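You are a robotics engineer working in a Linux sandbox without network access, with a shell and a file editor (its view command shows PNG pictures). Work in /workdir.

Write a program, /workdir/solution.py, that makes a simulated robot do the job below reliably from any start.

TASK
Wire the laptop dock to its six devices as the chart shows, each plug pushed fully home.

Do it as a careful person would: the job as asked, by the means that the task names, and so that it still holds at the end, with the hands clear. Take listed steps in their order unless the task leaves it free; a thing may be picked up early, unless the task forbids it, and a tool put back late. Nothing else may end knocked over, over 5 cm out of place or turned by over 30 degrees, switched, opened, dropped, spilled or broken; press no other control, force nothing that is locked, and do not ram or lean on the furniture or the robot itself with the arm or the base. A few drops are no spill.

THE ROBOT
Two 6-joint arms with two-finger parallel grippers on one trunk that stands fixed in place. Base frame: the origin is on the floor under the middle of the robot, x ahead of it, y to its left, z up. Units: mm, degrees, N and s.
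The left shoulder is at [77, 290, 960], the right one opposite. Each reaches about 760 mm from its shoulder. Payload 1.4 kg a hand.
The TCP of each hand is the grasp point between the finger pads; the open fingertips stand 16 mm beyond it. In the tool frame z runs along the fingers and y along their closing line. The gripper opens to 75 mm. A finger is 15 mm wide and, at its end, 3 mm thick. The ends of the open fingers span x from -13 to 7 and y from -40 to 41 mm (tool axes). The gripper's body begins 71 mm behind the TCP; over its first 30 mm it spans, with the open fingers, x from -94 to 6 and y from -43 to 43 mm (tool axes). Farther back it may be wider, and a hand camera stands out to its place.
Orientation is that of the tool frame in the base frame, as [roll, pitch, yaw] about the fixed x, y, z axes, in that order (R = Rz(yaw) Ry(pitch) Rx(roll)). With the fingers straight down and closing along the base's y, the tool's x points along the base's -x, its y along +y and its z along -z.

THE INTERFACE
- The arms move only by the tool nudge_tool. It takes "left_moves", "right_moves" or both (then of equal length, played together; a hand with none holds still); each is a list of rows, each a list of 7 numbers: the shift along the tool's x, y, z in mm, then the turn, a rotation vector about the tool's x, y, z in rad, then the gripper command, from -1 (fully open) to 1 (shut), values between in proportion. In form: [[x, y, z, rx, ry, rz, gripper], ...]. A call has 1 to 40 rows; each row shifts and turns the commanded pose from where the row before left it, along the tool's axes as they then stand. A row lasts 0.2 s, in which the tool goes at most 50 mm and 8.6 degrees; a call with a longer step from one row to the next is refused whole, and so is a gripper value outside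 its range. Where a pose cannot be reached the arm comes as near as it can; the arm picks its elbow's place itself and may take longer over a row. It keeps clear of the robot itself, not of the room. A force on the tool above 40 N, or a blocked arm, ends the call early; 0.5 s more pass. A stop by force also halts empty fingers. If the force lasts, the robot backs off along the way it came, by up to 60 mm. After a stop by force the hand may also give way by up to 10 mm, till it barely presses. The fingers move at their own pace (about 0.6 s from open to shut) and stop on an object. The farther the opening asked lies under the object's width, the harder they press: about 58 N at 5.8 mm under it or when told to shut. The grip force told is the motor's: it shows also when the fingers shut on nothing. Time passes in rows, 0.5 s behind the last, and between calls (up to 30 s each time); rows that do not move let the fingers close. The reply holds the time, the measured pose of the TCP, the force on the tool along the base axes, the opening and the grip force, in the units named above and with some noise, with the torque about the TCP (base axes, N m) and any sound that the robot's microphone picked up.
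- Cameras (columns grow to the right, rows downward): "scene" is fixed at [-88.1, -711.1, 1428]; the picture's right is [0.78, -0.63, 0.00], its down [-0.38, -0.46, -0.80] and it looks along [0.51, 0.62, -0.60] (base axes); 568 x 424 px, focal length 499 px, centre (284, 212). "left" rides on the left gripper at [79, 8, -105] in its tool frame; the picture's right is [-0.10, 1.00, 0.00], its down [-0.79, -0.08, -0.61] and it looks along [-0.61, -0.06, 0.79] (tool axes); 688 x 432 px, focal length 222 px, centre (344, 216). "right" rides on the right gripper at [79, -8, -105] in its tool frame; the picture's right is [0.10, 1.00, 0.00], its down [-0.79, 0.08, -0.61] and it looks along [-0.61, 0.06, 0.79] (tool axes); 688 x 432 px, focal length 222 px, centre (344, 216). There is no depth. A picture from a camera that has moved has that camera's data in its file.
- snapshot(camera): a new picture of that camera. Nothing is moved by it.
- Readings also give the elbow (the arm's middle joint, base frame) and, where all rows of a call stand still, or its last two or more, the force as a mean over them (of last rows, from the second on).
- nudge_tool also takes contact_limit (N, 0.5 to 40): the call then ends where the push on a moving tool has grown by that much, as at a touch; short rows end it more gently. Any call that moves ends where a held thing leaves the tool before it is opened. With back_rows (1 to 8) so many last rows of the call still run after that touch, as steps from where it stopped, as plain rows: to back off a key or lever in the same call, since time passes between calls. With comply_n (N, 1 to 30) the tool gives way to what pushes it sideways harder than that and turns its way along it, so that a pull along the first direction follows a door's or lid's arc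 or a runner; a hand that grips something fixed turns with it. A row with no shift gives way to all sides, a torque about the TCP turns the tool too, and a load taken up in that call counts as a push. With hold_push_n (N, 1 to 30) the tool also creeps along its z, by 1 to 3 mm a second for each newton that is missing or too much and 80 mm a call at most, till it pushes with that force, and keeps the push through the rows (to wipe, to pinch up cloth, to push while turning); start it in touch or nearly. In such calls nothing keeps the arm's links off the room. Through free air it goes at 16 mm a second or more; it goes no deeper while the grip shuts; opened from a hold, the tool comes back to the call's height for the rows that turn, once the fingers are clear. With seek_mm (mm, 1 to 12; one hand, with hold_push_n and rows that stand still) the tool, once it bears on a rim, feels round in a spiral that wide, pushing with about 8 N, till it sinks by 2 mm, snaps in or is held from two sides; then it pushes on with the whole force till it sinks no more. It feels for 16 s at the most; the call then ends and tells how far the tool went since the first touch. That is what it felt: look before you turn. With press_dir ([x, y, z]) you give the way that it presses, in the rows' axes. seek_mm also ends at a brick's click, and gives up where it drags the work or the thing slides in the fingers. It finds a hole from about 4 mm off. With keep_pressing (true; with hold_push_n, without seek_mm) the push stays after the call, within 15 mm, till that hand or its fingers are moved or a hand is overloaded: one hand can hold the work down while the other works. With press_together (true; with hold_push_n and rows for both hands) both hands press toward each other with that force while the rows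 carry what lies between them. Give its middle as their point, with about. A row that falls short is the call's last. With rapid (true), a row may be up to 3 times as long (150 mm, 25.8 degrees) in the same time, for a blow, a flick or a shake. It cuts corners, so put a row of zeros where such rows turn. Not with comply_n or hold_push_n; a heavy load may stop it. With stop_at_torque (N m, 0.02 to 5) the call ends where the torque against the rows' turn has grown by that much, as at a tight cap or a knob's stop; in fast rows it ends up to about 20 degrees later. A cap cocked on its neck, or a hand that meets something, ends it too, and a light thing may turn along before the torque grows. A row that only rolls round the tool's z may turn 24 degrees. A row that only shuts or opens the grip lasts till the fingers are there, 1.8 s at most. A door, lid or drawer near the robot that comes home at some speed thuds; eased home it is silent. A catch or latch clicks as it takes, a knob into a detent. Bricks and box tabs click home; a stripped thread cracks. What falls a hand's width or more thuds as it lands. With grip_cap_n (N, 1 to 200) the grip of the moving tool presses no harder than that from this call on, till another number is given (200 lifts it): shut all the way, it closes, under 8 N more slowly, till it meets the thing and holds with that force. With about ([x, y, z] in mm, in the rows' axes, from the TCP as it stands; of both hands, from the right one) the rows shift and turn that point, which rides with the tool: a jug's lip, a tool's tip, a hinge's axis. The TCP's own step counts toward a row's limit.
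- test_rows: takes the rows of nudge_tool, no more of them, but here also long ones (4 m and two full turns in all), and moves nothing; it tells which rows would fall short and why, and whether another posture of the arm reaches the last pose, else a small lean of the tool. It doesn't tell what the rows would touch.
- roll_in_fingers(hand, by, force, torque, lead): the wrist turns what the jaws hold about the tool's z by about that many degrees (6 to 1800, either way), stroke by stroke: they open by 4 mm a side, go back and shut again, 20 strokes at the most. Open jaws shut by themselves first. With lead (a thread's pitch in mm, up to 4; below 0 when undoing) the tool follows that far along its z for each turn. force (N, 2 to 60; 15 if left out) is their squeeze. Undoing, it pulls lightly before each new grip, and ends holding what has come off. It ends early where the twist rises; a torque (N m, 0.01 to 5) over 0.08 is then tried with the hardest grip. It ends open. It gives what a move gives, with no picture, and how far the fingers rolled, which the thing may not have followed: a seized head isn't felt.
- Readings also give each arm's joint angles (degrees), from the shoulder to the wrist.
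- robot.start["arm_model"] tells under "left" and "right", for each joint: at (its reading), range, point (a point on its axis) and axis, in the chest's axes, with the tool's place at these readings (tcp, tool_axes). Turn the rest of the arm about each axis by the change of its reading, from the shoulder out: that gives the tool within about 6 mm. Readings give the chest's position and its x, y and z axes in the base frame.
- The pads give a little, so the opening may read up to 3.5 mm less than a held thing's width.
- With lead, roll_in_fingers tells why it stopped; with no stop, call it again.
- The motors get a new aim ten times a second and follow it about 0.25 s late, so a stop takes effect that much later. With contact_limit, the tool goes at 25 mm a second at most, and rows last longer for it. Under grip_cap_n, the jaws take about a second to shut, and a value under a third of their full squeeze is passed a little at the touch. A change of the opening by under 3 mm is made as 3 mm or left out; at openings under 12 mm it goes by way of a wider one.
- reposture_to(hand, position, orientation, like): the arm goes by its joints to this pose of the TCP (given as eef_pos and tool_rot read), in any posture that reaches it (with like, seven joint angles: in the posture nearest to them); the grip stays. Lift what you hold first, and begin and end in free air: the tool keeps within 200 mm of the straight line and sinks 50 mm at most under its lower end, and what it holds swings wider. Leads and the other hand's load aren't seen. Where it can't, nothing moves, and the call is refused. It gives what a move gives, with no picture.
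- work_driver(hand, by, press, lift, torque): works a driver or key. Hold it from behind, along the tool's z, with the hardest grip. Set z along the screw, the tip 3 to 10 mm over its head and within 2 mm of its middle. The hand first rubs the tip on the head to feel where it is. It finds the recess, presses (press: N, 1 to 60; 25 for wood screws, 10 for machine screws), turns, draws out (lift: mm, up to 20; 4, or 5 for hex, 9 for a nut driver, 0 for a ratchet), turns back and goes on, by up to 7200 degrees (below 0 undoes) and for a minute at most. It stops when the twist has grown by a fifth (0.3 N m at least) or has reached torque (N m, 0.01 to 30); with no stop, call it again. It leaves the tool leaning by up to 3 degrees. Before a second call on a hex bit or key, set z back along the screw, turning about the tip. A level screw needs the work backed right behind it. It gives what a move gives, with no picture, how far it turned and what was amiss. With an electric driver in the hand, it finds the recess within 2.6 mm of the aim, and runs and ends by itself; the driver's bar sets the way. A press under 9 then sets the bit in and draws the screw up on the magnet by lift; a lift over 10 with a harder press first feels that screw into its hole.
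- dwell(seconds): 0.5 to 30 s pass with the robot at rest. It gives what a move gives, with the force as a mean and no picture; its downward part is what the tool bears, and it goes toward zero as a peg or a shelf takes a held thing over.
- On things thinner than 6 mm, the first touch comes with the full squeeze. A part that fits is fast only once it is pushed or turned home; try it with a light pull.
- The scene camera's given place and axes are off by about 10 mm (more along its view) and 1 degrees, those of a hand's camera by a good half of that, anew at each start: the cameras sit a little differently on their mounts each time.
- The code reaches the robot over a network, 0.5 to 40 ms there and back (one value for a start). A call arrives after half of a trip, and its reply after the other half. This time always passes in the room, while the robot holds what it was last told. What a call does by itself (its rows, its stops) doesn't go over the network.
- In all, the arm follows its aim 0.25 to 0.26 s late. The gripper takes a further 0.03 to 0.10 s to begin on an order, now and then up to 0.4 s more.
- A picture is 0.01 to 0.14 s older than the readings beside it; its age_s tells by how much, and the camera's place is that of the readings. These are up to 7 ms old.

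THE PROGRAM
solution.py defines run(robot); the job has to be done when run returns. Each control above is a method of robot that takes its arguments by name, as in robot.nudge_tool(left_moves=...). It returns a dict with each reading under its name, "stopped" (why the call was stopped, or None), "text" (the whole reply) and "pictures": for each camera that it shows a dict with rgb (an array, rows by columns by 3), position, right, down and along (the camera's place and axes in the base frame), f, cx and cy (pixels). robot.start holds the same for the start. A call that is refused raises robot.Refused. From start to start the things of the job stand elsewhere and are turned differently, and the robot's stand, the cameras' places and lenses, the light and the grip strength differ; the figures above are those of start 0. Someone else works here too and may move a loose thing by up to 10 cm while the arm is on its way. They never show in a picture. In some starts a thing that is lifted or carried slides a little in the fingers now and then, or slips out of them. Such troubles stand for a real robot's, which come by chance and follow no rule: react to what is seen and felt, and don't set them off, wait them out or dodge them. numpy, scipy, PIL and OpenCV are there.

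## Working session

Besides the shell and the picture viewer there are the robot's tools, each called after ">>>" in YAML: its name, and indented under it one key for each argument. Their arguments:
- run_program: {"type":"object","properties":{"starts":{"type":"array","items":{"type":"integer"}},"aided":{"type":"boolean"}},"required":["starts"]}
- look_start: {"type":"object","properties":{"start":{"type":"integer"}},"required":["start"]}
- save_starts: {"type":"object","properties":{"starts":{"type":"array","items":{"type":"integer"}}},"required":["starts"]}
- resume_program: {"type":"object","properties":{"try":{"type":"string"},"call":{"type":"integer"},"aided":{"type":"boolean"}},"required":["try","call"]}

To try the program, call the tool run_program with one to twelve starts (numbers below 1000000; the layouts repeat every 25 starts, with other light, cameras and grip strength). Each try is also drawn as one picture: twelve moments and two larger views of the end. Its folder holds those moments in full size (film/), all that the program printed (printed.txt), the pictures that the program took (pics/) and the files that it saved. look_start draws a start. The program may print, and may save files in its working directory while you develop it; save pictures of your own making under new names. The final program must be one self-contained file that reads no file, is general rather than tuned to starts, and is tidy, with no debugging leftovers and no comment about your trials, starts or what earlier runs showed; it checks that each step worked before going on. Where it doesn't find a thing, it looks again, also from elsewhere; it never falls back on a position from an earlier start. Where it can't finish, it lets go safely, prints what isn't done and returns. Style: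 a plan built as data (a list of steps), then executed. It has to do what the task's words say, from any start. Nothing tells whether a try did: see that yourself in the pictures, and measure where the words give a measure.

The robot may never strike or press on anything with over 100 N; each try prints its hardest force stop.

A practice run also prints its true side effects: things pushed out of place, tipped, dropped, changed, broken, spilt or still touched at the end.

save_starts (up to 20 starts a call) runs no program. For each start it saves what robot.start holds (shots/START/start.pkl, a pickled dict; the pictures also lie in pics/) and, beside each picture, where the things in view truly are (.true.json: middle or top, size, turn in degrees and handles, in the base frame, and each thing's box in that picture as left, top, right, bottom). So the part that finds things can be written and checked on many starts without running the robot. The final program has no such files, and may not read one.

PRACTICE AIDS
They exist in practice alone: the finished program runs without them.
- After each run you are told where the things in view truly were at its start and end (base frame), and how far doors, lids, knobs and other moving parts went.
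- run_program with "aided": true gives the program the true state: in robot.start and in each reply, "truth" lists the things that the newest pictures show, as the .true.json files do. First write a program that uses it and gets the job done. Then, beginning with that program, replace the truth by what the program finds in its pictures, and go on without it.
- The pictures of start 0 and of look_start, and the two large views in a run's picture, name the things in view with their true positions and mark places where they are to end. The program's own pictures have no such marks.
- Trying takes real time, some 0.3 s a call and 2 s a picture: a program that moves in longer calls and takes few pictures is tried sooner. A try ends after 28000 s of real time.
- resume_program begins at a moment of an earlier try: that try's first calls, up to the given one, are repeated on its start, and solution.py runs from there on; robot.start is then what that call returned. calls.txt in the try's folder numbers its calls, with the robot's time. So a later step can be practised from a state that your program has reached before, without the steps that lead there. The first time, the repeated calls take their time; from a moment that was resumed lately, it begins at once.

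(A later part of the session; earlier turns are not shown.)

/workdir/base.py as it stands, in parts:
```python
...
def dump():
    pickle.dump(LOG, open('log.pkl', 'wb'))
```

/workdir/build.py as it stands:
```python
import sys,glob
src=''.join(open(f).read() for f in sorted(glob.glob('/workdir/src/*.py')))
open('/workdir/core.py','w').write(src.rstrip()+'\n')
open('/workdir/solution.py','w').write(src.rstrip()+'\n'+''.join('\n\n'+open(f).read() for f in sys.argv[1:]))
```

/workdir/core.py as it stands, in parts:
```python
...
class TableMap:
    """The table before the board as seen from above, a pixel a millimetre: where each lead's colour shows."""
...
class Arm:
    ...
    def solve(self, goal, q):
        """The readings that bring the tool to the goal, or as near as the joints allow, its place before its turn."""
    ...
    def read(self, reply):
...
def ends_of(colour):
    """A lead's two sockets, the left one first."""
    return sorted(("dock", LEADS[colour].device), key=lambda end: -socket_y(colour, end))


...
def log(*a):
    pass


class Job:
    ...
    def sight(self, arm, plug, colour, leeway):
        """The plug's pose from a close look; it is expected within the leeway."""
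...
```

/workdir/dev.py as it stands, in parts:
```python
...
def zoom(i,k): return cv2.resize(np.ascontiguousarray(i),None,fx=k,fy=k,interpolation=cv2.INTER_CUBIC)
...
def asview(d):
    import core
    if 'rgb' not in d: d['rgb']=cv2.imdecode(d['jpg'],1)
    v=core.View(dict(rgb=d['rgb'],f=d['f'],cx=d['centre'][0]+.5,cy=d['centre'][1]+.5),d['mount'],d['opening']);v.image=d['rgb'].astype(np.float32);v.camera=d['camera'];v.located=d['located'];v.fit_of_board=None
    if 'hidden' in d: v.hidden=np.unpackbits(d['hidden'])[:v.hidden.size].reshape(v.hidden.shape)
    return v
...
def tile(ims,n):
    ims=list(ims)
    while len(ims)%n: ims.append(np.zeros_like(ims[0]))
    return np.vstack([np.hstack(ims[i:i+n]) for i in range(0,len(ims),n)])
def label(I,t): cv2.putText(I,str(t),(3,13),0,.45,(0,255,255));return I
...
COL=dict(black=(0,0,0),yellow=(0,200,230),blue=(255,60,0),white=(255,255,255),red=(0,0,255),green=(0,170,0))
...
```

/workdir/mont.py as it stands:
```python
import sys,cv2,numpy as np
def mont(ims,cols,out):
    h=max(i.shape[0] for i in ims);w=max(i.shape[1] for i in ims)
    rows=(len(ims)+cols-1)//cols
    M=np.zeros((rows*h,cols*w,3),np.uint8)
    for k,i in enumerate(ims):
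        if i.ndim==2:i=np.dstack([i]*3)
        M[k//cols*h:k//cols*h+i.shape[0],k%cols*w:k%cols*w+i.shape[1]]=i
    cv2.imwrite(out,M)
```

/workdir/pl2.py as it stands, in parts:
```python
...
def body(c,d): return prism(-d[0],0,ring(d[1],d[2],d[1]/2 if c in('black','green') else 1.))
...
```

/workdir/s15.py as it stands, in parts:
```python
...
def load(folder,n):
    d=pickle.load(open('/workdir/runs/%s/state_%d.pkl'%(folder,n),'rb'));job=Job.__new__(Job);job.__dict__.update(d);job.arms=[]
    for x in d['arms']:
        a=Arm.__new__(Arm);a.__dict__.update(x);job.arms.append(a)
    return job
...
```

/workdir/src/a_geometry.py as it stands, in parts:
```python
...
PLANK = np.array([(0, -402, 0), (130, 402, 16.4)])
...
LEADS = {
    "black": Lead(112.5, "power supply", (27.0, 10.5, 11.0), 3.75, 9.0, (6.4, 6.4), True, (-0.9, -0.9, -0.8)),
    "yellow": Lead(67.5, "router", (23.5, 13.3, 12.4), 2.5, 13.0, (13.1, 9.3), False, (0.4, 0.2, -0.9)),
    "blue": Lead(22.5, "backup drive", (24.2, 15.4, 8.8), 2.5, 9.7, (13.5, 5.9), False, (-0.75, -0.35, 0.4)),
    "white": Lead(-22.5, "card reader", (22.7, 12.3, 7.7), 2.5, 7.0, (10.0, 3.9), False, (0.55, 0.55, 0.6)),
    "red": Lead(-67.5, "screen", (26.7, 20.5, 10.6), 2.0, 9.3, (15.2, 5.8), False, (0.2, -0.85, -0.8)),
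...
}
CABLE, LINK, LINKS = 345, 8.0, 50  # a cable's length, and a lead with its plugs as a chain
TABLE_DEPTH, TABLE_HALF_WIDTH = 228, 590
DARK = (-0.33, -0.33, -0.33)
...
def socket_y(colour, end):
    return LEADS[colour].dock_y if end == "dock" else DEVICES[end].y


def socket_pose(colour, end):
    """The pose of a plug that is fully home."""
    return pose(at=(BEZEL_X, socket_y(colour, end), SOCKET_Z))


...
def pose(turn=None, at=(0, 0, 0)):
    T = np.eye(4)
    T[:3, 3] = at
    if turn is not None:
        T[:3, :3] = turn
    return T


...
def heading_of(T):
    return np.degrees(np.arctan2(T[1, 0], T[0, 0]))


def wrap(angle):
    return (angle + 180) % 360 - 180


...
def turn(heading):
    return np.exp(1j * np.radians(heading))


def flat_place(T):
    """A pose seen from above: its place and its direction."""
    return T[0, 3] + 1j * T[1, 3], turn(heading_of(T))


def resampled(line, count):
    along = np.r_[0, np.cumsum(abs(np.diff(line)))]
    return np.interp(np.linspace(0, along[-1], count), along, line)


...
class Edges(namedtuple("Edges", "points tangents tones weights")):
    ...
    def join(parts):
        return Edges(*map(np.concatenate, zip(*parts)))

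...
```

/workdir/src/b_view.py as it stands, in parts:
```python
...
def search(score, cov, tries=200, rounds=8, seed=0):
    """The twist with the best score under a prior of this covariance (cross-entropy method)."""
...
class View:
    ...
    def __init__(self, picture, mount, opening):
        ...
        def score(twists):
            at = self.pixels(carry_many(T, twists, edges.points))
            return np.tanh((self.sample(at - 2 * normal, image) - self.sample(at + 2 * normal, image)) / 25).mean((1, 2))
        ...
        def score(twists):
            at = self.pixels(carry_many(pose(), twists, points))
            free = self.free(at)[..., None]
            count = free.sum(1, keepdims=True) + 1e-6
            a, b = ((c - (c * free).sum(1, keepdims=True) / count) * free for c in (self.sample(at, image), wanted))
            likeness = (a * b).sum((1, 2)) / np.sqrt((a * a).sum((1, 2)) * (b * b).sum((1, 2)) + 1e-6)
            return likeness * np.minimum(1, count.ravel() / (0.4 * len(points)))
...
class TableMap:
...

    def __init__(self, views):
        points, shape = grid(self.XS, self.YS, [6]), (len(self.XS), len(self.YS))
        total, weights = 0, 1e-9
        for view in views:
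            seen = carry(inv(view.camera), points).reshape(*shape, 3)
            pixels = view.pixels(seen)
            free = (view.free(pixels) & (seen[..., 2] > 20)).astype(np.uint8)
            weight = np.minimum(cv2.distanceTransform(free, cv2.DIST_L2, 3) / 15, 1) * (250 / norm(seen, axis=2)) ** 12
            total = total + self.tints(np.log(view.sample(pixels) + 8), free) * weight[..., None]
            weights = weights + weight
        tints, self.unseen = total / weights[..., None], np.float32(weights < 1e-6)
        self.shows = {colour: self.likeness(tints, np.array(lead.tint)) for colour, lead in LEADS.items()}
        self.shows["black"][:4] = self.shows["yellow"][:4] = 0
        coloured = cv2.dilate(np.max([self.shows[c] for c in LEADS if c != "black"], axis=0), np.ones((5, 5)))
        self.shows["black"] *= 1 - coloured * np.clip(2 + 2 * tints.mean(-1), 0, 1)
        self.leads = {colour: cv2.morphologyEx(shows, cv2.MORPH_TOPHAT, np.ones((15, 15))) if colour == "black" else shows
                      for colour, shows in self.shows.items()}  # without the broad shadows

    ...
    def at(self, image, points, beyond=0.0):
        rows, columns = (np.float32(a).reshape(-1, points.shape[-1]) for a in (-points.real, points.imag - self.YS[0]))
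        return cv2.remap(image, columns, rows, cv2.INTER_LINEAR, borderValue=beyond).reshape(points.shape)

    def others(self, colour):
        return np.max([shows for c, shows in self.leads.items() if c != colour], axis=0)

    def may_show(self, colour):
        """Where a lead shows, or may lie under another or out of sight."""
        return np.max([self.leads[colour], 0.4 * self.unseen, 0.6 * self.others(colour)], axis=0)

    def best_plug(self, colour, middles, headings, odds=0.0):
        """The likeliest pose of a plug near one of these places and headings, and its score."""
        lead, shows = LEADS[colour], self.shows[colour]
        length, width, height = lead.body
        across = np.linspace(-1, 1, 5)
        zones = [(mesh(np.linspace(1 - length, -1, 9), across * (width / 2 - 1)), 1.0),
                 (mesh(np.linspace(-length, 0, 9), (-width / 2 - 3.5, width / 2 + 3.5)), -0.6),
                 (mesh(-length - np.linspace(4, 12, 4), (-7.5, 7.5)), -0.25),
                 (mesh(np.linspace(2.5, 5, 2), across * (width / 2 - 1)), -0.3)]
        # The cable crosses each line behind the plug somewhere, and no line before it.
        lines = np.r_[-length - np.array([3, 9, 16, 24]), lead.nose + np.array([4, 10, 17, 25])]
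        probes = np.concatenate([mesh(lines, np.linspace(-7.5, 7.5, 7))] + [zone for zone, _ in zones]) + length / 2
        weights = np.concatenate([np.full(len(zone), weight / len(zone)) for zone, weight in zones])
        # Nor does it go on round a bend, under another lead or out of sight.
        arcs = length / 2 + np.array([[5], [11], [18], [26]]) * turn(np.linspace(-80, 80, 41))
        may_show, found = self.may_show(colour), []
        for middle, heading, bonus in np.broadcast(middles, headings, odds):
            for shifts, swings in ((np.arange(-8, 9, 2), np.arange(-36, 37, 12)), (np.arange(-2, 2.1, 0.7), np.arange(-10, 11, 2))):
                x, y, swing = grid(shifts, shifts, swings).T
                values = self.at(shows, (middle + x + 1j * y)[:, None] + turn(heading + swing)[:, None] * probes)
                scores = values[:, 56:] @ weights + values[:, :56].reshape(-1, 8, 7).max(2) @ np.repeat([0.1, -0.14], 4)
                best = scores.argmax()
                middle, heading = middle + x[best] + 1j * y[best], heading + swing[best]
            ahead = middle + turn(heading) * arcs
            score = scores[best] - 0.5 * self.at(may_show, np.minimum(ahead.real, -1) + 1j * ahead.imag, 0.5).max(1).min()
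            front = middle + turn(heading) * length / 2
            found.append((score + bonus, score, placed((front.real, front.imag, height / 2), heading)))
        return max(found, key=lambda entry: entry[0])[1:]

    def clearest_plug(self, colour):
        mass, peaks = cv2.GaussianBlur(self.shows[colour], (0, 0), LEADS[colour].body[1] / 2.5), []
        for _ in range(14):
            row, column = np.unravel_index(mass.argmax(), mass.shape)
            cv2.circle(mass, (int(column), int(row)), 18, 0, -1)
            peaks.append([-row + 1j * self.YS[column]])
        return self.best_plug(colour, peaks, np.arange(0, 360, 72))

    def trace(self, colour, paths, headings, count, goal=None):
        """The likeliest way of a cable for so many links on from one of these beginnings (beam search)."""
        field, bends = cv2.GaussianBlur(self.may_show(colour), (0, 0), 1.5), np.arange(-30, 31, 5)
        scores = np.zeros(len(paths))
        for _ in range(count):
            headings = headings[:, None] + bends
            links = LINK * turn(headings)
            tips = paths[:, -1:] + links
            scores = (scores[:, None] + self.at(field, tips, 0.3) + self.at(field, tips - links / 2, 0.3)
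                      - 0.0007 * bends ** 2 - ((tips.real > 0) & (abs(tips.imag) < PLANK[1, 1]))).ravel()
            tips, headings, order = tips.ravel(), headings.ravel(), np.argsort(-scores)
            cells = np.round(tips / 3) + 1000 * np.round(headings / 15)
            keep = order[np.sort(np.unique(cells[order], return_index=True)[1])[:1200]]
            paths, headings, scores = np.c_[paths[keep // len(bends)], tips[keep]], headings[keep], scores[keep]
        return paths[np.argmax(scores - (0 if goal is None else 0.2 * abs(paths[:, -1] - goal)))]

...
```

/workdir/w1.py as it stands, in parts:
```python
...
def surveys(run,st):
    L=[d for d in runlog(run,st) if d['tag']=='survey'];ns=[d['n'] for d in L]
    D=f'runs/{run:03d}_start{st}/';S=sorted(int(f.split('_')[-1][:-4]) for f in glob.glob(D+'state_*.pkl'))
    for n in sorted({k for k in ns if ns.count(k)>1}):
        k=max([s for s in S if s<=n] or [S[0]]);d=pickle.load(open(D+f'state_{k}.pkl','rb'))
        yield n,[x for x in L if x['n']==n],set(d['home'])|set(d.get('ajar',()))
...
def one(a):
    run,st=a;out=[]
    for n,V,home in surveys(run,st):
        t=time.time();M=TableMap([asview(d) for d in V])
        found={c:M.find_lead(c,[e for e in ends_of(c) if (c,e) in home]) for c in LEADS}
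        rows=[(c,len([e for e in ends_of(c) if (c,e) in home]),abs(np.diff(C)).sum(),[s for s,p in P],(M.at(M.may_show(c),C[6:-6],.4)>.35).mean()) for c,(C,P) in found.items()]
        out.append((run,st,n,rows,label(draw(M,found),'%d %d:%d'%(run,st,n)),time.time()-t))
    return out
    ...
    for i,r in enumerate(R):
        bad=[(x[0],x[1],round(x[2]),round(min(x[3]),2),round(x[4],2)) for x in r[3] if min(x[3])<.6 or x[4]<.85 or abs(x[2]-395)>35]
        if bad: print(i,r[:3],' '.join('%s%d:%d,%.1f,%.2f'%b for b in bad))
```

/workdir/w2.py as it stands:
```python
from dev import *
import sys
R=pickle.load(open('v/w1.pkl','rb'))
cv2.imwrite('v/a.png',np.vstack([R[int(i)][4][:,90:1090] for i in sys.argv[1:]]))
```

View /workdir/v/a.png

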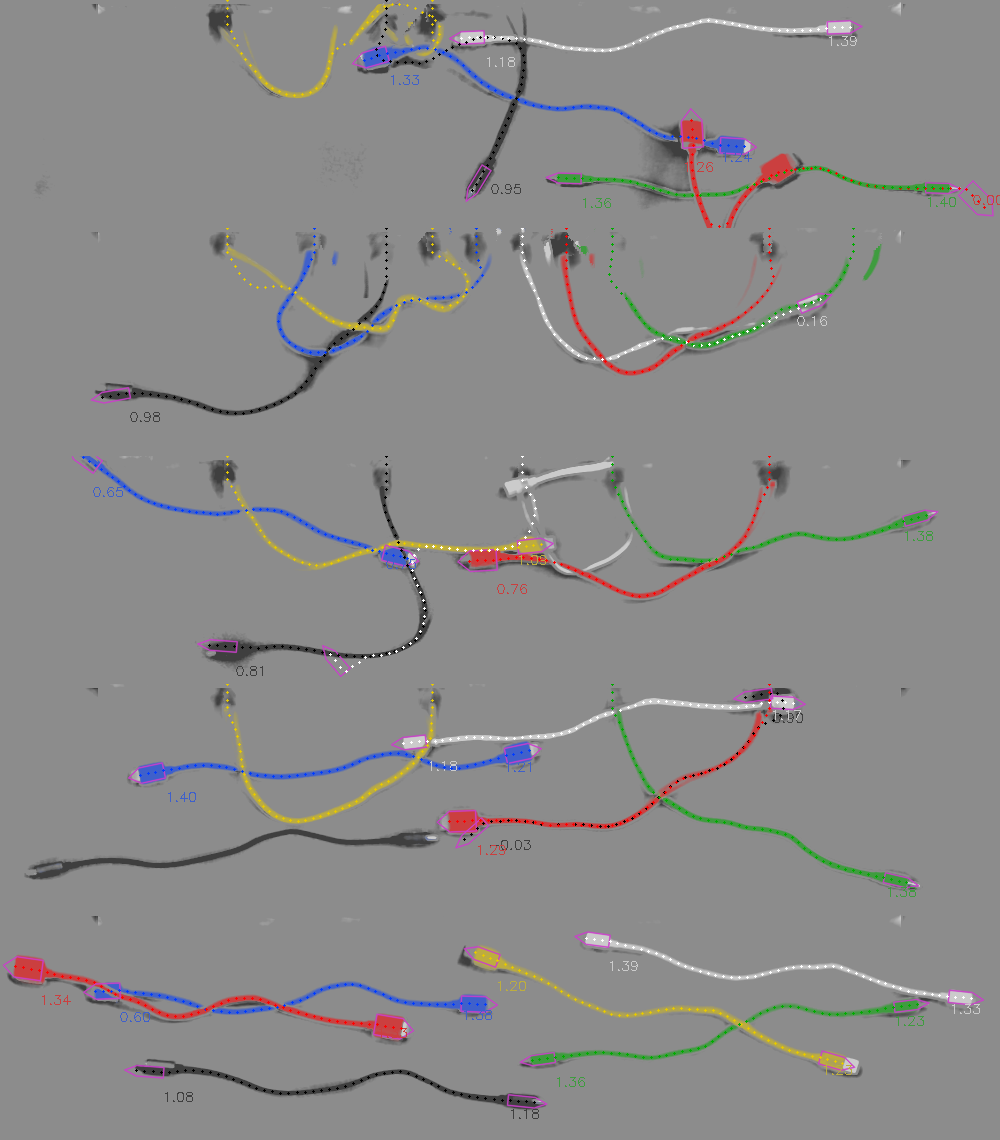

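```bash
cd /workdir; python3 - <<'E'
s=open('src/b_view.py').read()
i=s.index('    def trace(self')
s=s[:i]+'''    def trace(self, colour, plug, trust, goal=None):
        """The likeliest way of the cable from a plug on, by beam search. It trusts the map so much for each link."""
        field, bends = cv2.GaussianBlur(np.sqrt(self.may_show(colour, 0.12)), (0, 0), 1.5), np.arange(-30, 31, 5)
        front, ahead = flat_place(plug)
        paths = front + ahead * (np.array([[-1j], [0], [1j]]) - LEADS[colour].body[0])
        headings, scores = np.full(3, heading_of(plug) + 180), np.zeros(3)
        for weight in trust:
            headings = headings[:, None] + bends
            links = LINK * turn(headings)
            tips = paths[:, -1:] + links
            scores = (scores[:, None] + weight * (self.at(field, tips, 0.35) + self.at(field, tips - links / 2, 0.35))
                      - 0.001 * bends ** 2 - ((tips.real > 0) & (abs(tips.imag) < PLANK[1, 1]))).ravel()
            tips, headings, order = tips.ravel(), headings.ravel(), np.argsort(-scores)
            cells = np.round(tips / 3) + 1000 * np.round(headings / 15)
            keep = order[np.sort(np.unique(cells[order], return_index=True)[1])[:1500]]
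            paths, headings, scores = np.c_[paths[keep // len(bends)], tips[keep]], headings[keep], scores[keep]
        return paths[np.argmax(scores - (0 if goal is None else 0.3 * abs(paths[:, -1] - goal) + 0.05 * abs(wrap(headings))))]

    def find_lead(self, colour, seated):
        """A lead's course from one plug's front to the other's, and these two plugs with their scores."""
        length, count = LEADS[colour].body[0], round(CABLE / LINK)
        plugs = [(np.inf, socket_pose(colour, end)) for end in seated] or [self.clearest_plug(colour)]
        hanging = np.interp(LINK * np.arange(count + 4), (30, HANGING), (0.1, 1))  # off the table it shows out of place
        if len(seated) == 2:
            trust = np.minimum(hanging[:count - 3], hanging[count - 1:2:-1])
            path = self.trace(colour, plugs[0][1], trust, flat_place(plugs[1][1])[0] - length - 3 * LINK)
        else:
            path, tail = self.trace(colour, plugs[0][1], hanging ** len(seated)), np.arange(-8, 0)
            plugs.append(self.best_plug(colour, path[tail], np.angle(path[tail - 1] - path[tail - 4], deg=True),
                                        -0.01 * (tail + 3) ** 2))
            path = path[:len(path) - 14 + abs(path[-13:] - flat_place(plugs[1][1] @ pose(at=(-length, 0, 0)))[0]).argmin()]
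        (front, _), (far, beyond) = (flat_place(plug) for _, plug in plugs)
        return resampled(np.r_[front, path, far - length * beyond, far], LINKS + 1), plugs
'''
s=s.replace('''    def may_show(self, colour):
        """Where a lead shows, or may lie under another or out of sight."""
        return np.max([self.leads[colour], 0.4 * self.unseen, 0.6 * self.others(colour)], axis=0)''','''    def may_show(self, colour, chance):
        """Where a lead shows, or by this chance lies under another or out of sight."""
        return np.max([self.leads[colour], chance * self.unseen, chance * self.others(colour)], axis=0)''')
s=s.replace('self.may_show(colour), []','self.may_show(colour, 0.6), []')
s=s.replace('def __init__(self, views):','def __init__(self, views, seated):')
s=s.replace('''        coloured = cv2''','''        for step in seated:
            self.shows["black"][:42, abs(self.YS - socket_y(*step)) < 25] *= 0.4  # the shadow of its plug
        coloured = cv2''')
open('src/b_view.py','w').write(s)
s=open('src/a_geometry.py').read()
s=s.replace('''CABLE, LINK, LINKS = 345, 8.0, 50  # a cable's length, and a lead with its plugs as a chain
''','''CABLE, HANGING = 345, 110  # a cable's length, and how much of it hangs in the air behind a socket
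LINK, LINKS = 8.0, 50  # a lead with its plugs as a chain
''')
open('src/a_geometry.py','w').write(s)
s=open('w1.py').read().replace('for d in V])','for d in V],home)').replace('may_show(c)','may_show(c,.6)').replace('Pool(8)','Pool(2)').replace('x[4]<.85','x[4]<.6').replace('abs(x[2]-395)>35','abs(x[2]-395)>25')
s=s.replace("    for n in sorted({k for k in ns if ns.count(k)>1}):","    for n in sorted({k for k in ns if ns.count(k)>1})[:9]:")
open('w1.py','w').write(s)
E
python3 build.py; python3 w1.py 21
```

```text
55 time 2.042735039104115
black [array([398., 402., 410.]), array([365., 399., 406.]), array([390., 394., 396.])] [0.55 0.8  0.98]
yellow [array([392., 395., 398.]), array([379., 388., 391.]), array([382., 388., 393.])] [0.88 0.95 1.19]
blue [array([358., 400., 404.]), array([384., 387., 395.]), array([390., 392., 436.])] [-0.08  0.63  1.3 ]
white [array([395., 397., 401.]), array([390., 395., 399.]), array([381., 384., 387.])] [0.42 1.02 1.33]
red [array([401., 403., 413.]), array([386., 391., 402.]), array([393., 396., 397.])] [0.   0.69 1.32]
green [array([396., 398., 400.]), array([389., 391., 395.]), array([384., 386., 389.])] [0.98 1.23 1.38]
2 (21, 5, 107) black1:418,0.6,0.82
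4 (21, 5, 223) red1:403,-0.3,0.77
5 (21, 5, 275) black1:347,0.9,0.87 red0:413,0.0,1.00
6 (21, 5, 315) black1:358,0.8,0.82 yellow2:393,inf,0.56 red0:413,0.0,0.97
7 (21, 5, 324) black1:351,0.7,0.87 red0:413,0.0,0.95
8 (21, 5, 356) black1:376,0.4,0.87 yellow2:391,inf,0.59 red0:413,0.0,1.00
9 (21, 5, 385) black1:365,0.5,0.90 red0:413,0.0,0.97
15 (21, 11, 521) white1:393,0.5,0.82
16 (21, 11, 557) white1:399,0.2,0.79
17 (21, 11, 599) white1:395,0.5,0.92
18 (21, 11, 608) white1:395,0.1,0.79
19 (21, 9, 25) blue0:358,0.6,1.00
20 (21, 9, 165) blue0:358,0.6,0.95
21 (21, 9, 217) blue0:388,-0.2,1.00
22 (21, 9, 342) blue0:360,0.6,0.95
23 (21, 9, 356) blue0:352,0.6,0.97
24 (21, 9, 373) blue0:360,0.6,0.95
25 (21, 9, 413) blue0:358,0.6,0.95
26 (21, 9, 496) blue0:416,-0.2,0.92
27 (21, 9, 505) blue0:343,0.6,0.97
33 (21, 6, 321) red1:422,1.4,0.87
44 (21, 7, 601) blue1:386,0.0,0.85
45 (21, 7, 664) blue2:426,inf,0.64
46 (21, 7, 743) blue2:478,inf,0.54
```

```bash
cd /workdir; python3 w2.py 2 4 22 33 44
```

```text
(no output)
```

View /workdir/v/a.png

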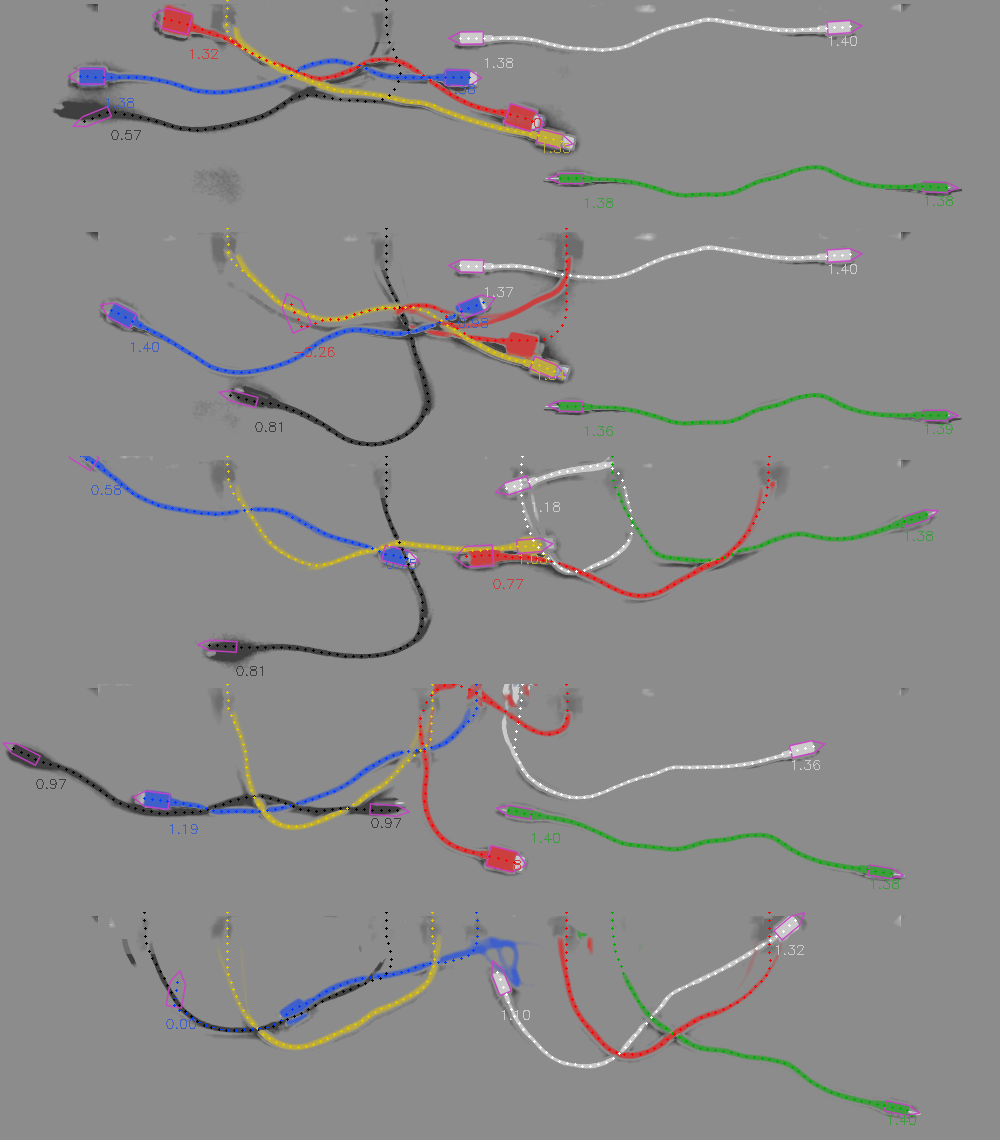

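```bash
cd /workdir; cat > w3.py <<'E'
from w1 import *
import core
R=pickle.load(open('v/w1.pkl','rb'))
ims=[]
keepT={}
old=TableMap.likeness
def lk(t,tint): keepT['t']=t; return old(t,tint)
TableMap.likeness=staticmethod(lk)
for run,st in [(21,s) for s in (0,2,4,5,6,7,8,9,11,12,13,14)]:
    for n,V,home in list(surveys(run,st))[:1+(st==5)*2:2]:
        M=TableMap([asview(d) for d in V],home);C,P=M.find_lead('black',[e for e in ends_of('black') if ('black',e) in home])
        for s,p in P:
            if s>9: continue
            f,a=flat_place(p);g=f+a*(np.arange(-50,26)[None]+1j*np.arange(-19,19)[:,None])
            L=M.at(np.float32(keepT['t'].max(-1)),g);I=cv2.applyColorMap(np.clip(-L*150+30,0,255).astype(np.uint8),cv2.COLORMAP_TURBO)
            ims.append(label(zoom(I,2),'%d %.2f %.1f'%(st,s,np.percentile(L,4))))
cv2.imwrite('v/a.png',tile(ims,7))
E
python3 w3.py
```

```text
(no output)
```

View /workdir/v/a.png

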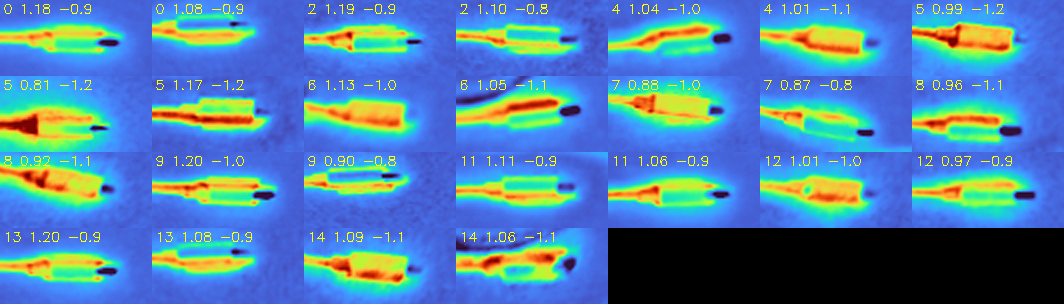

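```bash
cd /workdir; python3 - <<'E'
s=open('src/b_view.py').read()
i=s.index('    def clearest_plug(self')
s=s[:i]+'''    def clearest_plug(self, colour, apart_from=np.inf):
        mass, peaks = cv2.GaussianBlur(self.shows[colour], (0, 0), LEADS[colour].body[1] / 2.5), []
        for _ in range(12):
            row, column = np.unravel_index(mass.argmax(), mass.shape)
            cv2.circle(mass, (int(column), int(row)), 18, 0, -1)
            peaks.append([-row + 1j * self.YS[column]])
        return self.best_plug(colour, peaks, np.arange(0, 360, 72), -2.0 * (abs(np.array(peaks) - apart_from) < 40))

    def trace(self, colour, plug):
        """The likeliest way of the cable from a plug on, and a little beyond its end (beam search)."""
        field, bends = cv2.GaussianBlur(np.sqrt(self.may_show(colour, 0.12)), (0, 0), 1.5), np.arange(-30, 31, 5)
        front, ahead = flat_place(plug)
        paths = front + ahead * (np.array([[-1j], [0], [1j]]) - LEADS[colour].body[0])
        headings, scores = np.full(3, heading_of(plug) + 180), np.zeros(3)
        for length in np.arange(0, CABLE + 28, LINK):
            trust = np.interp(length, (20, HANGING), (0.15, 1)) if plug[2, 3] > 20 else 1  # in the air it shows out of place
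            headings = headings[:, None] + bends
            links = LINK * turn(headings)
            tips = paths[:, -1:] + links
            scores = (scores[:, None] + trust * (self.at(field, tips, 0.35) + self.at(field, tips - links / 2, 0.35))
                      - 0.001 * bends ** 2 - ((tips.real > 0) & (abs(tips.imag) < PLANK[1, 1]))).ravel()
            tips, headings, order = tips.ravel(), headings.ravel(), np.argsort(-scores)
            cells = np.round(tips / 3) + 1000 * np.round(headings / 15)
            keep = order[np.sort(np.unique(cells[order], return_index=True)[1])[:1500]]
            paths, headings, scores = np.c_[paths[keep // len(bends)], tips[keep]], headings[keep], scores[keep]
        return paths[0]

    def find_lead(self, colour, seated):
        """A lead's course from one plug's front to the other's, and these two plugs, each with its score."""
        length = LEADS[colour].body[0]
        plugs = [(np.inf, socket_pose(colour, end)) for end in seated] or [self.clearest_plug(colour)]
        path = self.trace(colour, plugs[0][1])
        if len(plugs) < 2:
            tail = np.arange(-8, 0)
            traced = self.best_plug(colour, path[tail], np.angle(path[tail - 1] - path[tail - 4], deg=True), -0.01 * (tail + 3) ** 2)
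            clearest = self.clearest_plug(colour, apart_from=flat_place(plugs[0][1])[0])
            if clearest[0] > max(0.7, traced[0] + 0.2):
                plugs, path = [clearest] + plugs, self.trace(colour, clearest[1])
            else:
                plugs.append(traced)
        (front, _), (far, beyond) = (flat_place(plug) for _, plug in plugs)
        boot = far - (length + (30 if plugs[1][0] == np.inf else 6)) * beyond
        return resampled(np.r_[front, path[:15 + abs(path[15:] - boot).argmin()], boot, far], LINKS + 1), plugs
'''
open('src/b_view.py','w').write(s)
E
cat > src/b_wires.py <<'E'


# ---------------------------------------------------------------------------------------------- the leads

BENDING, PLUG_WEIGHT = 9000.0, 3.0  # a cable's stiffness and a plug's drag, both over the drag of one link


def led(course, held, tracks, tied, lifted):
    """How a lead comes to lie when its joints numbered held are led along each of the tracks (track, moment, joint).
    It is a springy chain that rubs on the table, save for its first links when lifted; its far end may be tied."""
    count = len(course)
    drag = np.r_[[PLUG_WEIGHT] * 4, np.ones(count - 8), [1e4 if tied else PLUG_WEIGHT] * 4] / LINK * 8
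    drag[:14] *= 0.05 if lifted else 1
    drag[held] = 1e4
    kinks = np.diff(np.eye(count - 1), axis=0) * np.sqrt(np.r_[[30] * 3, np.ones(count - 8), [30] * 3])[:, None]
    springs = np.pad(BENDING / LINK * 8 * kinks.T @ kinks / 8, (2, 0))
    courses = np.tile(course, (len(tracks), 1))
    for places in tracks.transpose(1, 0, 2):
        aims = courses.copy()
        aims[:, held] = places
        aims[:, count - 4 * tied:] = course[count - 4 * tied:]
        for slip in (8, 2, 1):
            links = np.diff(courses)
            slopes = np.concatenate([np.broadcast_to((1, 1j), (*courses.shape, 2)), 1j * np.tri(count, count - 1, -1) * links[:, None]], 2)
            weighted = slopes.conj().transpose(0, 2, 1) * (drag / (abs(aims - courses) + slip))[:, None]
            pull = (weighted @ (aims - courses)[..., None]).real - springs[:, 2:] @ np.unwrap(np.angle(links))[..., None]
            step = np.linalg.solve((weighted @ slopes).real + springs + np.diag(np.r_[0, 0, [300] * (count - 1)]), pull)[..., 0]
            courses = np.cumsum(np.c_[courses[:, 0] + step[:, :2] @ (1, 1j), links * np.exp(1j * step[:, 2:])], axis=1)
    return courses


def carried(course, routes, tied):
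    """How a lead comes to lie when its first plug is carried along each of the routes (route, stop, x y heading)."""
    start = course[0].real, course[0].imag, np.angle(course[0] - course[3], deg=True)
    stops = np.concatenate([np.broadcast_to(start, (len(routes), 1, 3)), routes], axis=1)
    counts = (abs(np.diff(stops, axis=1)).max((0, 2)) / 22).astype(int) + 1
    poses = np.concatenate([np.linspace(stops[:, i], stops[:, i + 1], n + 1, axis=1)[:, 1:] for i, n in enumerate(counts)], axis=1)
    tracks = (poses[..., :2] @ (1, 1j))[..., None] - turn(poses[..., 2:]) * abs(course[[0, 3]] - course[0])
    return led(course, [0, 3], tracks, tied, lifted=True)
E
python3 build.py; python3 w1.py 21 | head -8
cat > w4.py <<'E'
from w1 import *
import core,re
# pairs (course before, step, course after) from runs: leads touched once between two surveys
def data():
    out=[]
    for run,st in [(21,s) for s in (0,2,4,5,6,7,8,9,11,12,13,14)]:
        S=list(surveys(run,st))[:2]
        if len(S)<2: continue
        F=[]
        for n,V,home in S:
            M=TableMap([asview(d) for d in V],home);F.append({c:M.find_lead(c,[e for e in ends_of(c) if (c,e) in home]) for c in LEADS})
        txt=open(f'runs/{run:03d}_start{st}/log.txt').read()
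        out.append((st,F,S[1][2],[(int(m[1]),m[2]) for m in re.finditer(r'\[(\d+) \d+s\] (connect .*|aside .*|drag|rake)',txt) if int(m[1])<S[1][0]]))
    pickle.dump(out,open('v/w4.pkl','wb'))
if not os.path.exists('v/w4.pkl'): data()
ims=[];errs=[]
for st,F,home,acts in pickle.load(open('v/w4.pkl','rb')):
    I=np.full((240,1000,3),140,np.uint8);P=lambda C:np.rint(np.c_[500-C.imag,-C.real]).astype(np.int32)
    cur={c:F[0][c][0] for c in LEADS};done={c:0 for c in LEADS}
    for k,(n,a) in enumerate(acts):
        if a.startswith('connect'):
            m=re.match(r'connect (\w+) (.*?) \((\S+) (\S+) ',a);c,e,z=m[1],m[2],float(m[3])+1j*float(m[4])
            C=cur[c];C=C if abs(C[0]-z)<abs(C[-1]-z) else C[::-1];cur[c]=C
            if 'None' not in a and (c,e) in home and not done[c]>=2 and abs(C[0].real)>1:
                y=socket_y(c,e);cur[c]=carried(C,np.array([[(-65,y,0),(0,y,0)]],float),done[c]>0)[0];done[c]+=1
        elif a.startswith('aside'):
            m=re.findall(r'\((\S+) (\S+) [^)]*? y(\S+)\)',a)[-1];cur[c]=carried(cur[c],np.array([[list(map(float,m))]]),done[c]>0)[0]
    for c in LEADS:
        if done[c]:
            cv2.polylines(I,[P(F[1][c][0])],False,COL[c],3);cv2.polylines(I,[P(cur[c])],False,COL[c],1,cv2.LINE_AA)
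            A,B=cur[c],F[1][c][0];errs.append(min(abs(A-B).mean(),abs(A-B[::-1]).mean()))
    ims.append(label(I,st))
print(len(ims),np.percentile(errs,(25,50,75)))
cv2.imwrite('v/a.png',cv2.resize(tile(ims[:10],2),None,fx=.6,fy=.6,interpolation=cv2.INTER_AREA))
E
time python3 w4.py
```

```text
55 time 2.6308707453987816
black [array([395., 400., 411.]), array([355., 397., 407.]), array([387., 392., 397.])] [0.76 0.81 0.98]
yellow [array([392., 395., 398.]), array([379., 387., 391.]), array([324., 388., 399.])] [0.88 0.95 1.19]
blue [array([358., 400., 404.]), array([337., 387., 395.]), array([263., 390., 392.])] [0.3  0.64 1.3 ]
white [array([395., 397., 401.]), array([390., 396., 398.]), array([364., 382., 400.])] [0.36 1.02 1.33]
red [array([237., 402., 405.]), array([385., 392., 396.]), array([393., 396., 397.])] [0.75 1.02 1.32]
green [array([396., 398., 400.]), array([389., 391., 395.]), array([385., 386., 396.])] [0.98 1.23 1.38]
2 (21, 5, 107) black1:431,0.9,0.92
11 [11.07 14.13 24.79]
real	0m54.780s
user	1m2.565s
sys	0m0.206s
```

View /workdir/v/a.png

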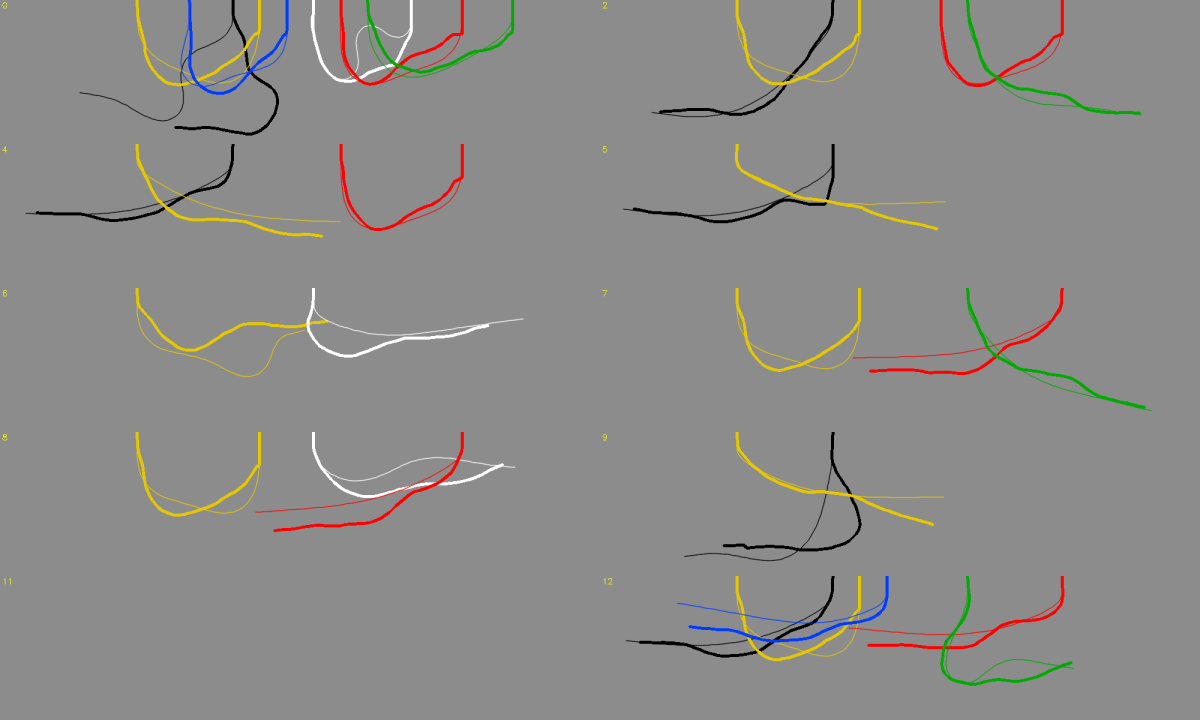

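```bash
cd /workdir; cat > w5.py <<'E'
import os;os.environ['OMP_NUM_THREADS']='1';os.environ['OPENBLAS_NUM_THREADS']='1'
from dev import *
from core import *
import core,re,time
D=pickle.load(open('v/w4.pkl','rb'))
def led(course, held, tracks, tied, lifted):
    p=PAR;count=len(course)
    drag=np.r_[[p['pw']]*4,np.ones(count-8),[1e4 if tied else p['pw']]*4]
    drag[:int(p['ln'])]*=p['ld'] if lifted else 1
    if tied: drag[-14:-4]*=p['ld']
    drag[held]=1e4
    kinks=np.diff(np.eye(count-1),axis=0)*np.sqrt(np.r_[[30]*3,np.ones(count-8),[30]*3])[:,None]
    springs=np.pad(p['B']*kinks.T@kinks,(2,0))
    a=np.unwrap(np.angle(np.diff(course)));rest=np.r_[0,np.cumsum(np.clip(np.diff(a),-p['rest'],p['rest']))]
    courses=np.tile(course,(len(tracks),1))
    for places in tracks.transpose(1,0,2):
        aims=courses.copy();aims[:,held]=places;aims[:,count-4*tied:]=course[count-4*tied:]
        for slip in (p['s1'],p['s2'],p['s2']):
            links=np.diff(courses)
            slopes=np.concatenate([np.broadcast_to((1,1j),(*courses.shape,2)),1j*np.tri(count,count-1,-1)*links[:,None]],2)
            weighted=slopes.conj().transpose(0,2,1)*(drag/(abs(aims-courses)+slip))[:,None]
            pull=(weighted@(aims-courses)[...,None]).real-springs[:,2:]@(np.unwrap(np.angle(links))-rest)[...,None]
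            step=np.linalg.solve((weighted@slopes).real+springs+np.diag(np.r_[0,0,[p['damp']]*(count-1)]),pull)[...,0]
            courses=np.cumsum(np.c_[courses[:,0]+step[:,:2]@(1,1j),links*np.exp(1j*step[:,2:])],axis=1)
    return courses
core.led=led
def score(**kw):
    global PAR;PAR=dict(BASE,**kw);errs=[]
    for st,F,home,acts in D:
        cur={c:F[0][c][0] for c in LEADS};done={c:0 for c in LEADS}
        for k,(n,a) in enumerate(acts):
            if a.startswith('connect'):
                m=re.match(r'connect (\w+) (.*?) \((\S+) (\S+) ',a);c,e,z=m[1],m[2],float(m[3])+1j*float(m[4])
                C=cur[c];C=C if abs(C[0]-z)<abs(C[-1]-z) else C[::-1];cur[c]=C
                if 'None' not in a and (c,e) in home and not done[c]>=2 and abs(C[0].real)>1:
                    y=socket_y(c,e);cur[c]=carried(C,np.array([[(-65,y,0),(0,y,0)]],float),done[c]>0)[0];done[c]+=1
            elif a.startswith('aside'):
                m=re.findall(r'\((\S+) (\S+) [^)]*? y(\S+)\)',a)[-1];cur[c]=carried(cur[c],np.array([[list(map(float,m))]]),done[c]>0)[0]
        for c in LEADS:
            if done[c]:
                A,B=cur[c],F[1][c][0];errs.append(min(abs(A-B).mean(),abs(A-B[::-1]).mean()))
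    return np.minimum(errs,30).mean()
BASE=dict(B=1125,pw=3,ln=14,ld=.05,rest=0.,s1=8,s2=1.5,damp=300)
if __name__=='__main__':
    t=time.time();best=score();print(best,time.time()-t)
    for r in range(2):
        for k,vs in dict(B=(300,600,1200,2400,5000),rest=(0,.04,.08,.15),pw=(1,3,6,12),ln=(6,10,14,18),ld=(.05,.3,1),s2=(.3,1.5,5),damp=(30,300,3000)).items():
            sc=[score(**{k:v}) for v in vs];BASE[k]=vs[int(np.argmin(sc))];print(k,np.round(sc,1),end=' | ')
        print(BASE)
E
python3 w5.py
```

```text
17.19461336180965 0.2571690082550049
B [21.3 19.6 16.9 15.8 15.1] | rest [15.1 14.7 14.2 13.8] | pw [13.7 13.8 14.2 15.5] | ln [13.7 13.7 13.7 13.7] | ld [13.7 13.7 13.7] | s2 [13.7 13.7 13.3] | damp [13.2 13.3 14.6] | {'B': 5000, 'pw': 1, 'ln': 18, 'ld': 0.05, 'rest': 0.15, 's1': 8, 's2': 5, 'damp': 30}
B [22.4 20.6 17.4 14.2 13.2] | rest [14.5 14.  13.5 13.2] | pw [13.2 13.6 14.1 15. ] | ln [13.3 13.3 13.2 13.2] | ld [13.2 13.2 13.3] | s2 [13.6 13.6 13.2] | damp [13.2 13.3 14.6] | {'B': 5000, 'pw': 1, 'ln': 18, 'ld': 0.05, 'rest': 0.15, 's1': 8, 's2': 5, 'damp': 30}
```

```bash
cd /workdir; cat > src/b_wires.py <<'E'


# ---------------------------------------------------------------------------------------------- the leads

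BENDING = 6e4  # a cable's stiffness over its drag on the table


def led(course, held, tracks, tied):
    """How a lead comes to lie when its joints numbered held are led along each of the tracks (track, moment, joint).
    It is a wavy, springy chain that rubs on the table; its far end may be tied to a socket."""
    count = len(course)
    drag, moves = np.ones(count), np.zeros((len(tracks), count), complex)
    drag[held] = drag[count - 4 * tied:] = 1e4
    kinks = np.diff(np.eye(count - 1), axis=0)
    springs = np.pad(BENDING * kinks.T * np.r_[[30] * 3, np.ones(count - 8), [30] * 3] @ kinks, (2, 0))
    waves = np.r_[0, np.cumsum(np.clip(kinks @ np.unwrap(np.angle(np.diff(course))), -WAVES, WAVES))]
    courses = np.tile(course, (len(tracks), 1))
    for places in np.repeat(tracks.transpose(1, 0, 2), REPEAT, axis=0):
        links, moves[:, held] = np.diff(courses), places - courses[:, held]
        moves[:, count - 4 * tied:] = (course - courses)[:, count - 4 * tied:]
        slopes = np.dstack([np.broadcast_to((1, 1j), (*courses.shape, 2)), 1j * np.tri(count, count - 1, -1) * links[:, None]])
        weighted = slopes.conj().transpose(0, 2, 1) * drag
        pull = (weighted @ moves[..., None]).real - springs[:, 2:] @ (np.unwrap(np.angle(links)) - waves)[..., None]
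        step = np.linalg.solve((weighted @ slopes).real + springs, pull)[..., 0]
        courses = np.cumsum(np.c_[courses[:, 0] + step[:, :2] @ (1, 1j), links * np.exp(1j * step[:, 2:])], axis=1)
    return courses

WAVES, REPEAT = 0.15, 1

def carried(course, routes, tied):
    """How a lead comes to lie when its first plug is carried along each of the routes (route, stop, x y heading)."""
    start = course[0].real, course[0].imag, np.angle(course[0] - course[3], deg=True)
    stops = np.concatenate([np.broadcast_to(start, (len(routes), 1, 3)), routes], axis=1)
    counts = (abs(np.diff(stops, axis=1)).max((0, 2)) / 15).astype(int) + 1
    poses = np.concatenate([np.linspace(stops[:, i], stops[:, i + 1], n + 1, axis=1)[:, 1:] for i, n in enumerate(counts)], axis=1)
    tracks = (poses[..., :2] @ (1, 1j))[..., None] - turn(poses[..., 2:]) * abs(course[[0, 3]] - course[0])
    return led(course, [0, 3], tracks, tied)
E
python3 build.py; cat > w6.py <<'E'
import core;L=core.led
from w5 import *
core.led=L
for rep in (1,2):
  for w in (0,.08,.15,.3):
    core.REPEAT=rep;core.WAVES=w;o=[]
    for B in (1e4,3e4,1e5,3e5,1e6): core.BENDING=B;o.append(score())
    print(rep,w,np.round(o,1))
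E
python3 w6.py
```

```text
1 0 [17.2 15.4 15.2 20.6 22.9]
1 0.08 [16.6 14.8 14.  17.3 21.7]
1 0.15 [16.4 14.7 13.6 16.  21. ]
1 0.3 [16.6 15.1 13.8 16.  20.9]
2 0 [16.8 15.1 18.3 22.9 22.9]
2 0.08 [15.9 14.1 15.3 21.3 21.6]
2 0.15 [15.7 13.8 14.4 19.8 21.4]
2 0.3 [15.9 14.  14.4 19.8 21.4]
```

```bash
cd /workdir; python3 - <<'E'
import re,glob,collections
C=collections.defaultdict(list)
for f in sorted(glob.glob('runs/021_*/log.txt')):
    for blk in open(f).read().split('=== STEP')[1:]:
        col,end=blk.split('\n')[0].split(None,1)
        L=[(float(m[1]),[float(x) for x in m[2].split()]) for m in re.finditer(r'lean (\S+) \[([^\]]*)\]',blk)]
        P=[l for l in L if l[0]>15]
        if not P and 'snap' not in blk: continue
        again='connect' not in blk
        ok='snap' in blk.replace("didn't snap",'')
        C[col,again].append('%s%d'%('+' if ok else '-',len(P)))
        if len(P)>=3 and not again: print(f[14:16],col,end[:4],'ok' if ok else 'NO',' '.join('%.1f/%.1f/%.1f p%.0f y%.0f|'%(p[0],p[1]-round(p[1]/100)*0-[l for l in L if l[0]==13][-1][1][1],p[2],p[4],p[5]) for _,p in (P[0],P[-1])))
for k in sorted(C): print(k,dict(sorted(collections.Counter(C[k]).items())))
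E
```

```text
0/ red scre NO -3.2/0.3/32.2 p-0 y-0| -0.9/-0.2/32.7 p0 y-0|
0/ green dock NO -2.9/0.5/30.8 p-1 y-0| -2.6/0.4/30.5 p0 y-0|
13 red scre NO -1.8/1.6/31.6 p-1 y0| -0.8/0.6/36.9 p-1 y-0|
13 yellow rout ok -0.4/-0.2/26.2 p0 y0| 3.5/-0.6/27.2 p-0 y-0|
14 yellow dock ok -7.7/0.1/29.2 p-0 y-0| -3.4/-1.6/30.6 p1 y-1|
2/ yellow rout NO -10.6/0.2/31.4 p0 y0| -8.7/2.0/31.5 p1 y0|
2/ yellow dock NO -7.2/-0.4/31.0 p-0 y0| -6.8/-0.1/30.5 p0 y-0|
2/ blue back ok -6.0/0.1/28.8 p-0 y-0| -2.5/-0.2/28.8 p0 y-0|
4/ yellow rout NO -7.5/0.0/30.9 p-0 y0| -7.8/-0.9/31.4 p-1 y-0|
7/ yellow rout NO -8.3/0.4/31.2 p-0 y-0| -6.9/-1.0/30.3 p-0 y-1|
7/ yellow dock NO -10.5/0.0/31.6 p-0 y0| -11.2/-1.0/31.0 p1 y-0|
8/ yellow dock NO -6.5/-0.1/30.5 p-0 y-0| -7.2/-0.6/29.7 p1 y-0|
8/ green dock NO -4.6/0.2/31.7 p-0 y0| -0.4/0.5/31.5 p-0 y0|
9/ red scre NO -5.7/0.1/30.3 p-0 y0| -4.4/-0.5/34.7 p0 y-0|
9/ green dock NO -5.6/-0.8/31.5 p-0 y0| -5.2/-0.4/31.2 p-0 y-0|
9/ yellow dock NO -9.6/0.3/31.0 p-0 y1| -8.9/0.3/31.2 p-0 y0|
('black', False) {'+1': 13, '+2': 10}
('blue', False) {'+1': 13, '+2': 10, '+3': 1}
('green', False) {'+1': 13, '+2': 8, '-5': 3}
('green', True) {'+1': 1, '+2': 1, '+5': 1}
('red', False) {'+1': 19, '+2': 3, '-2': 1, '-4': 2, '-5': 1}
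('red', True) {'+1': 1}
('white', False) {'+0': 4, '+1': 16, '+2': 3}
('yellow', False) {'+1': 7, '+2': 8, '+4': 2, '-5': 7}
('yellow', True) {'+1': 2, '+2': 3, '+4': 1, '+5': 1}
```

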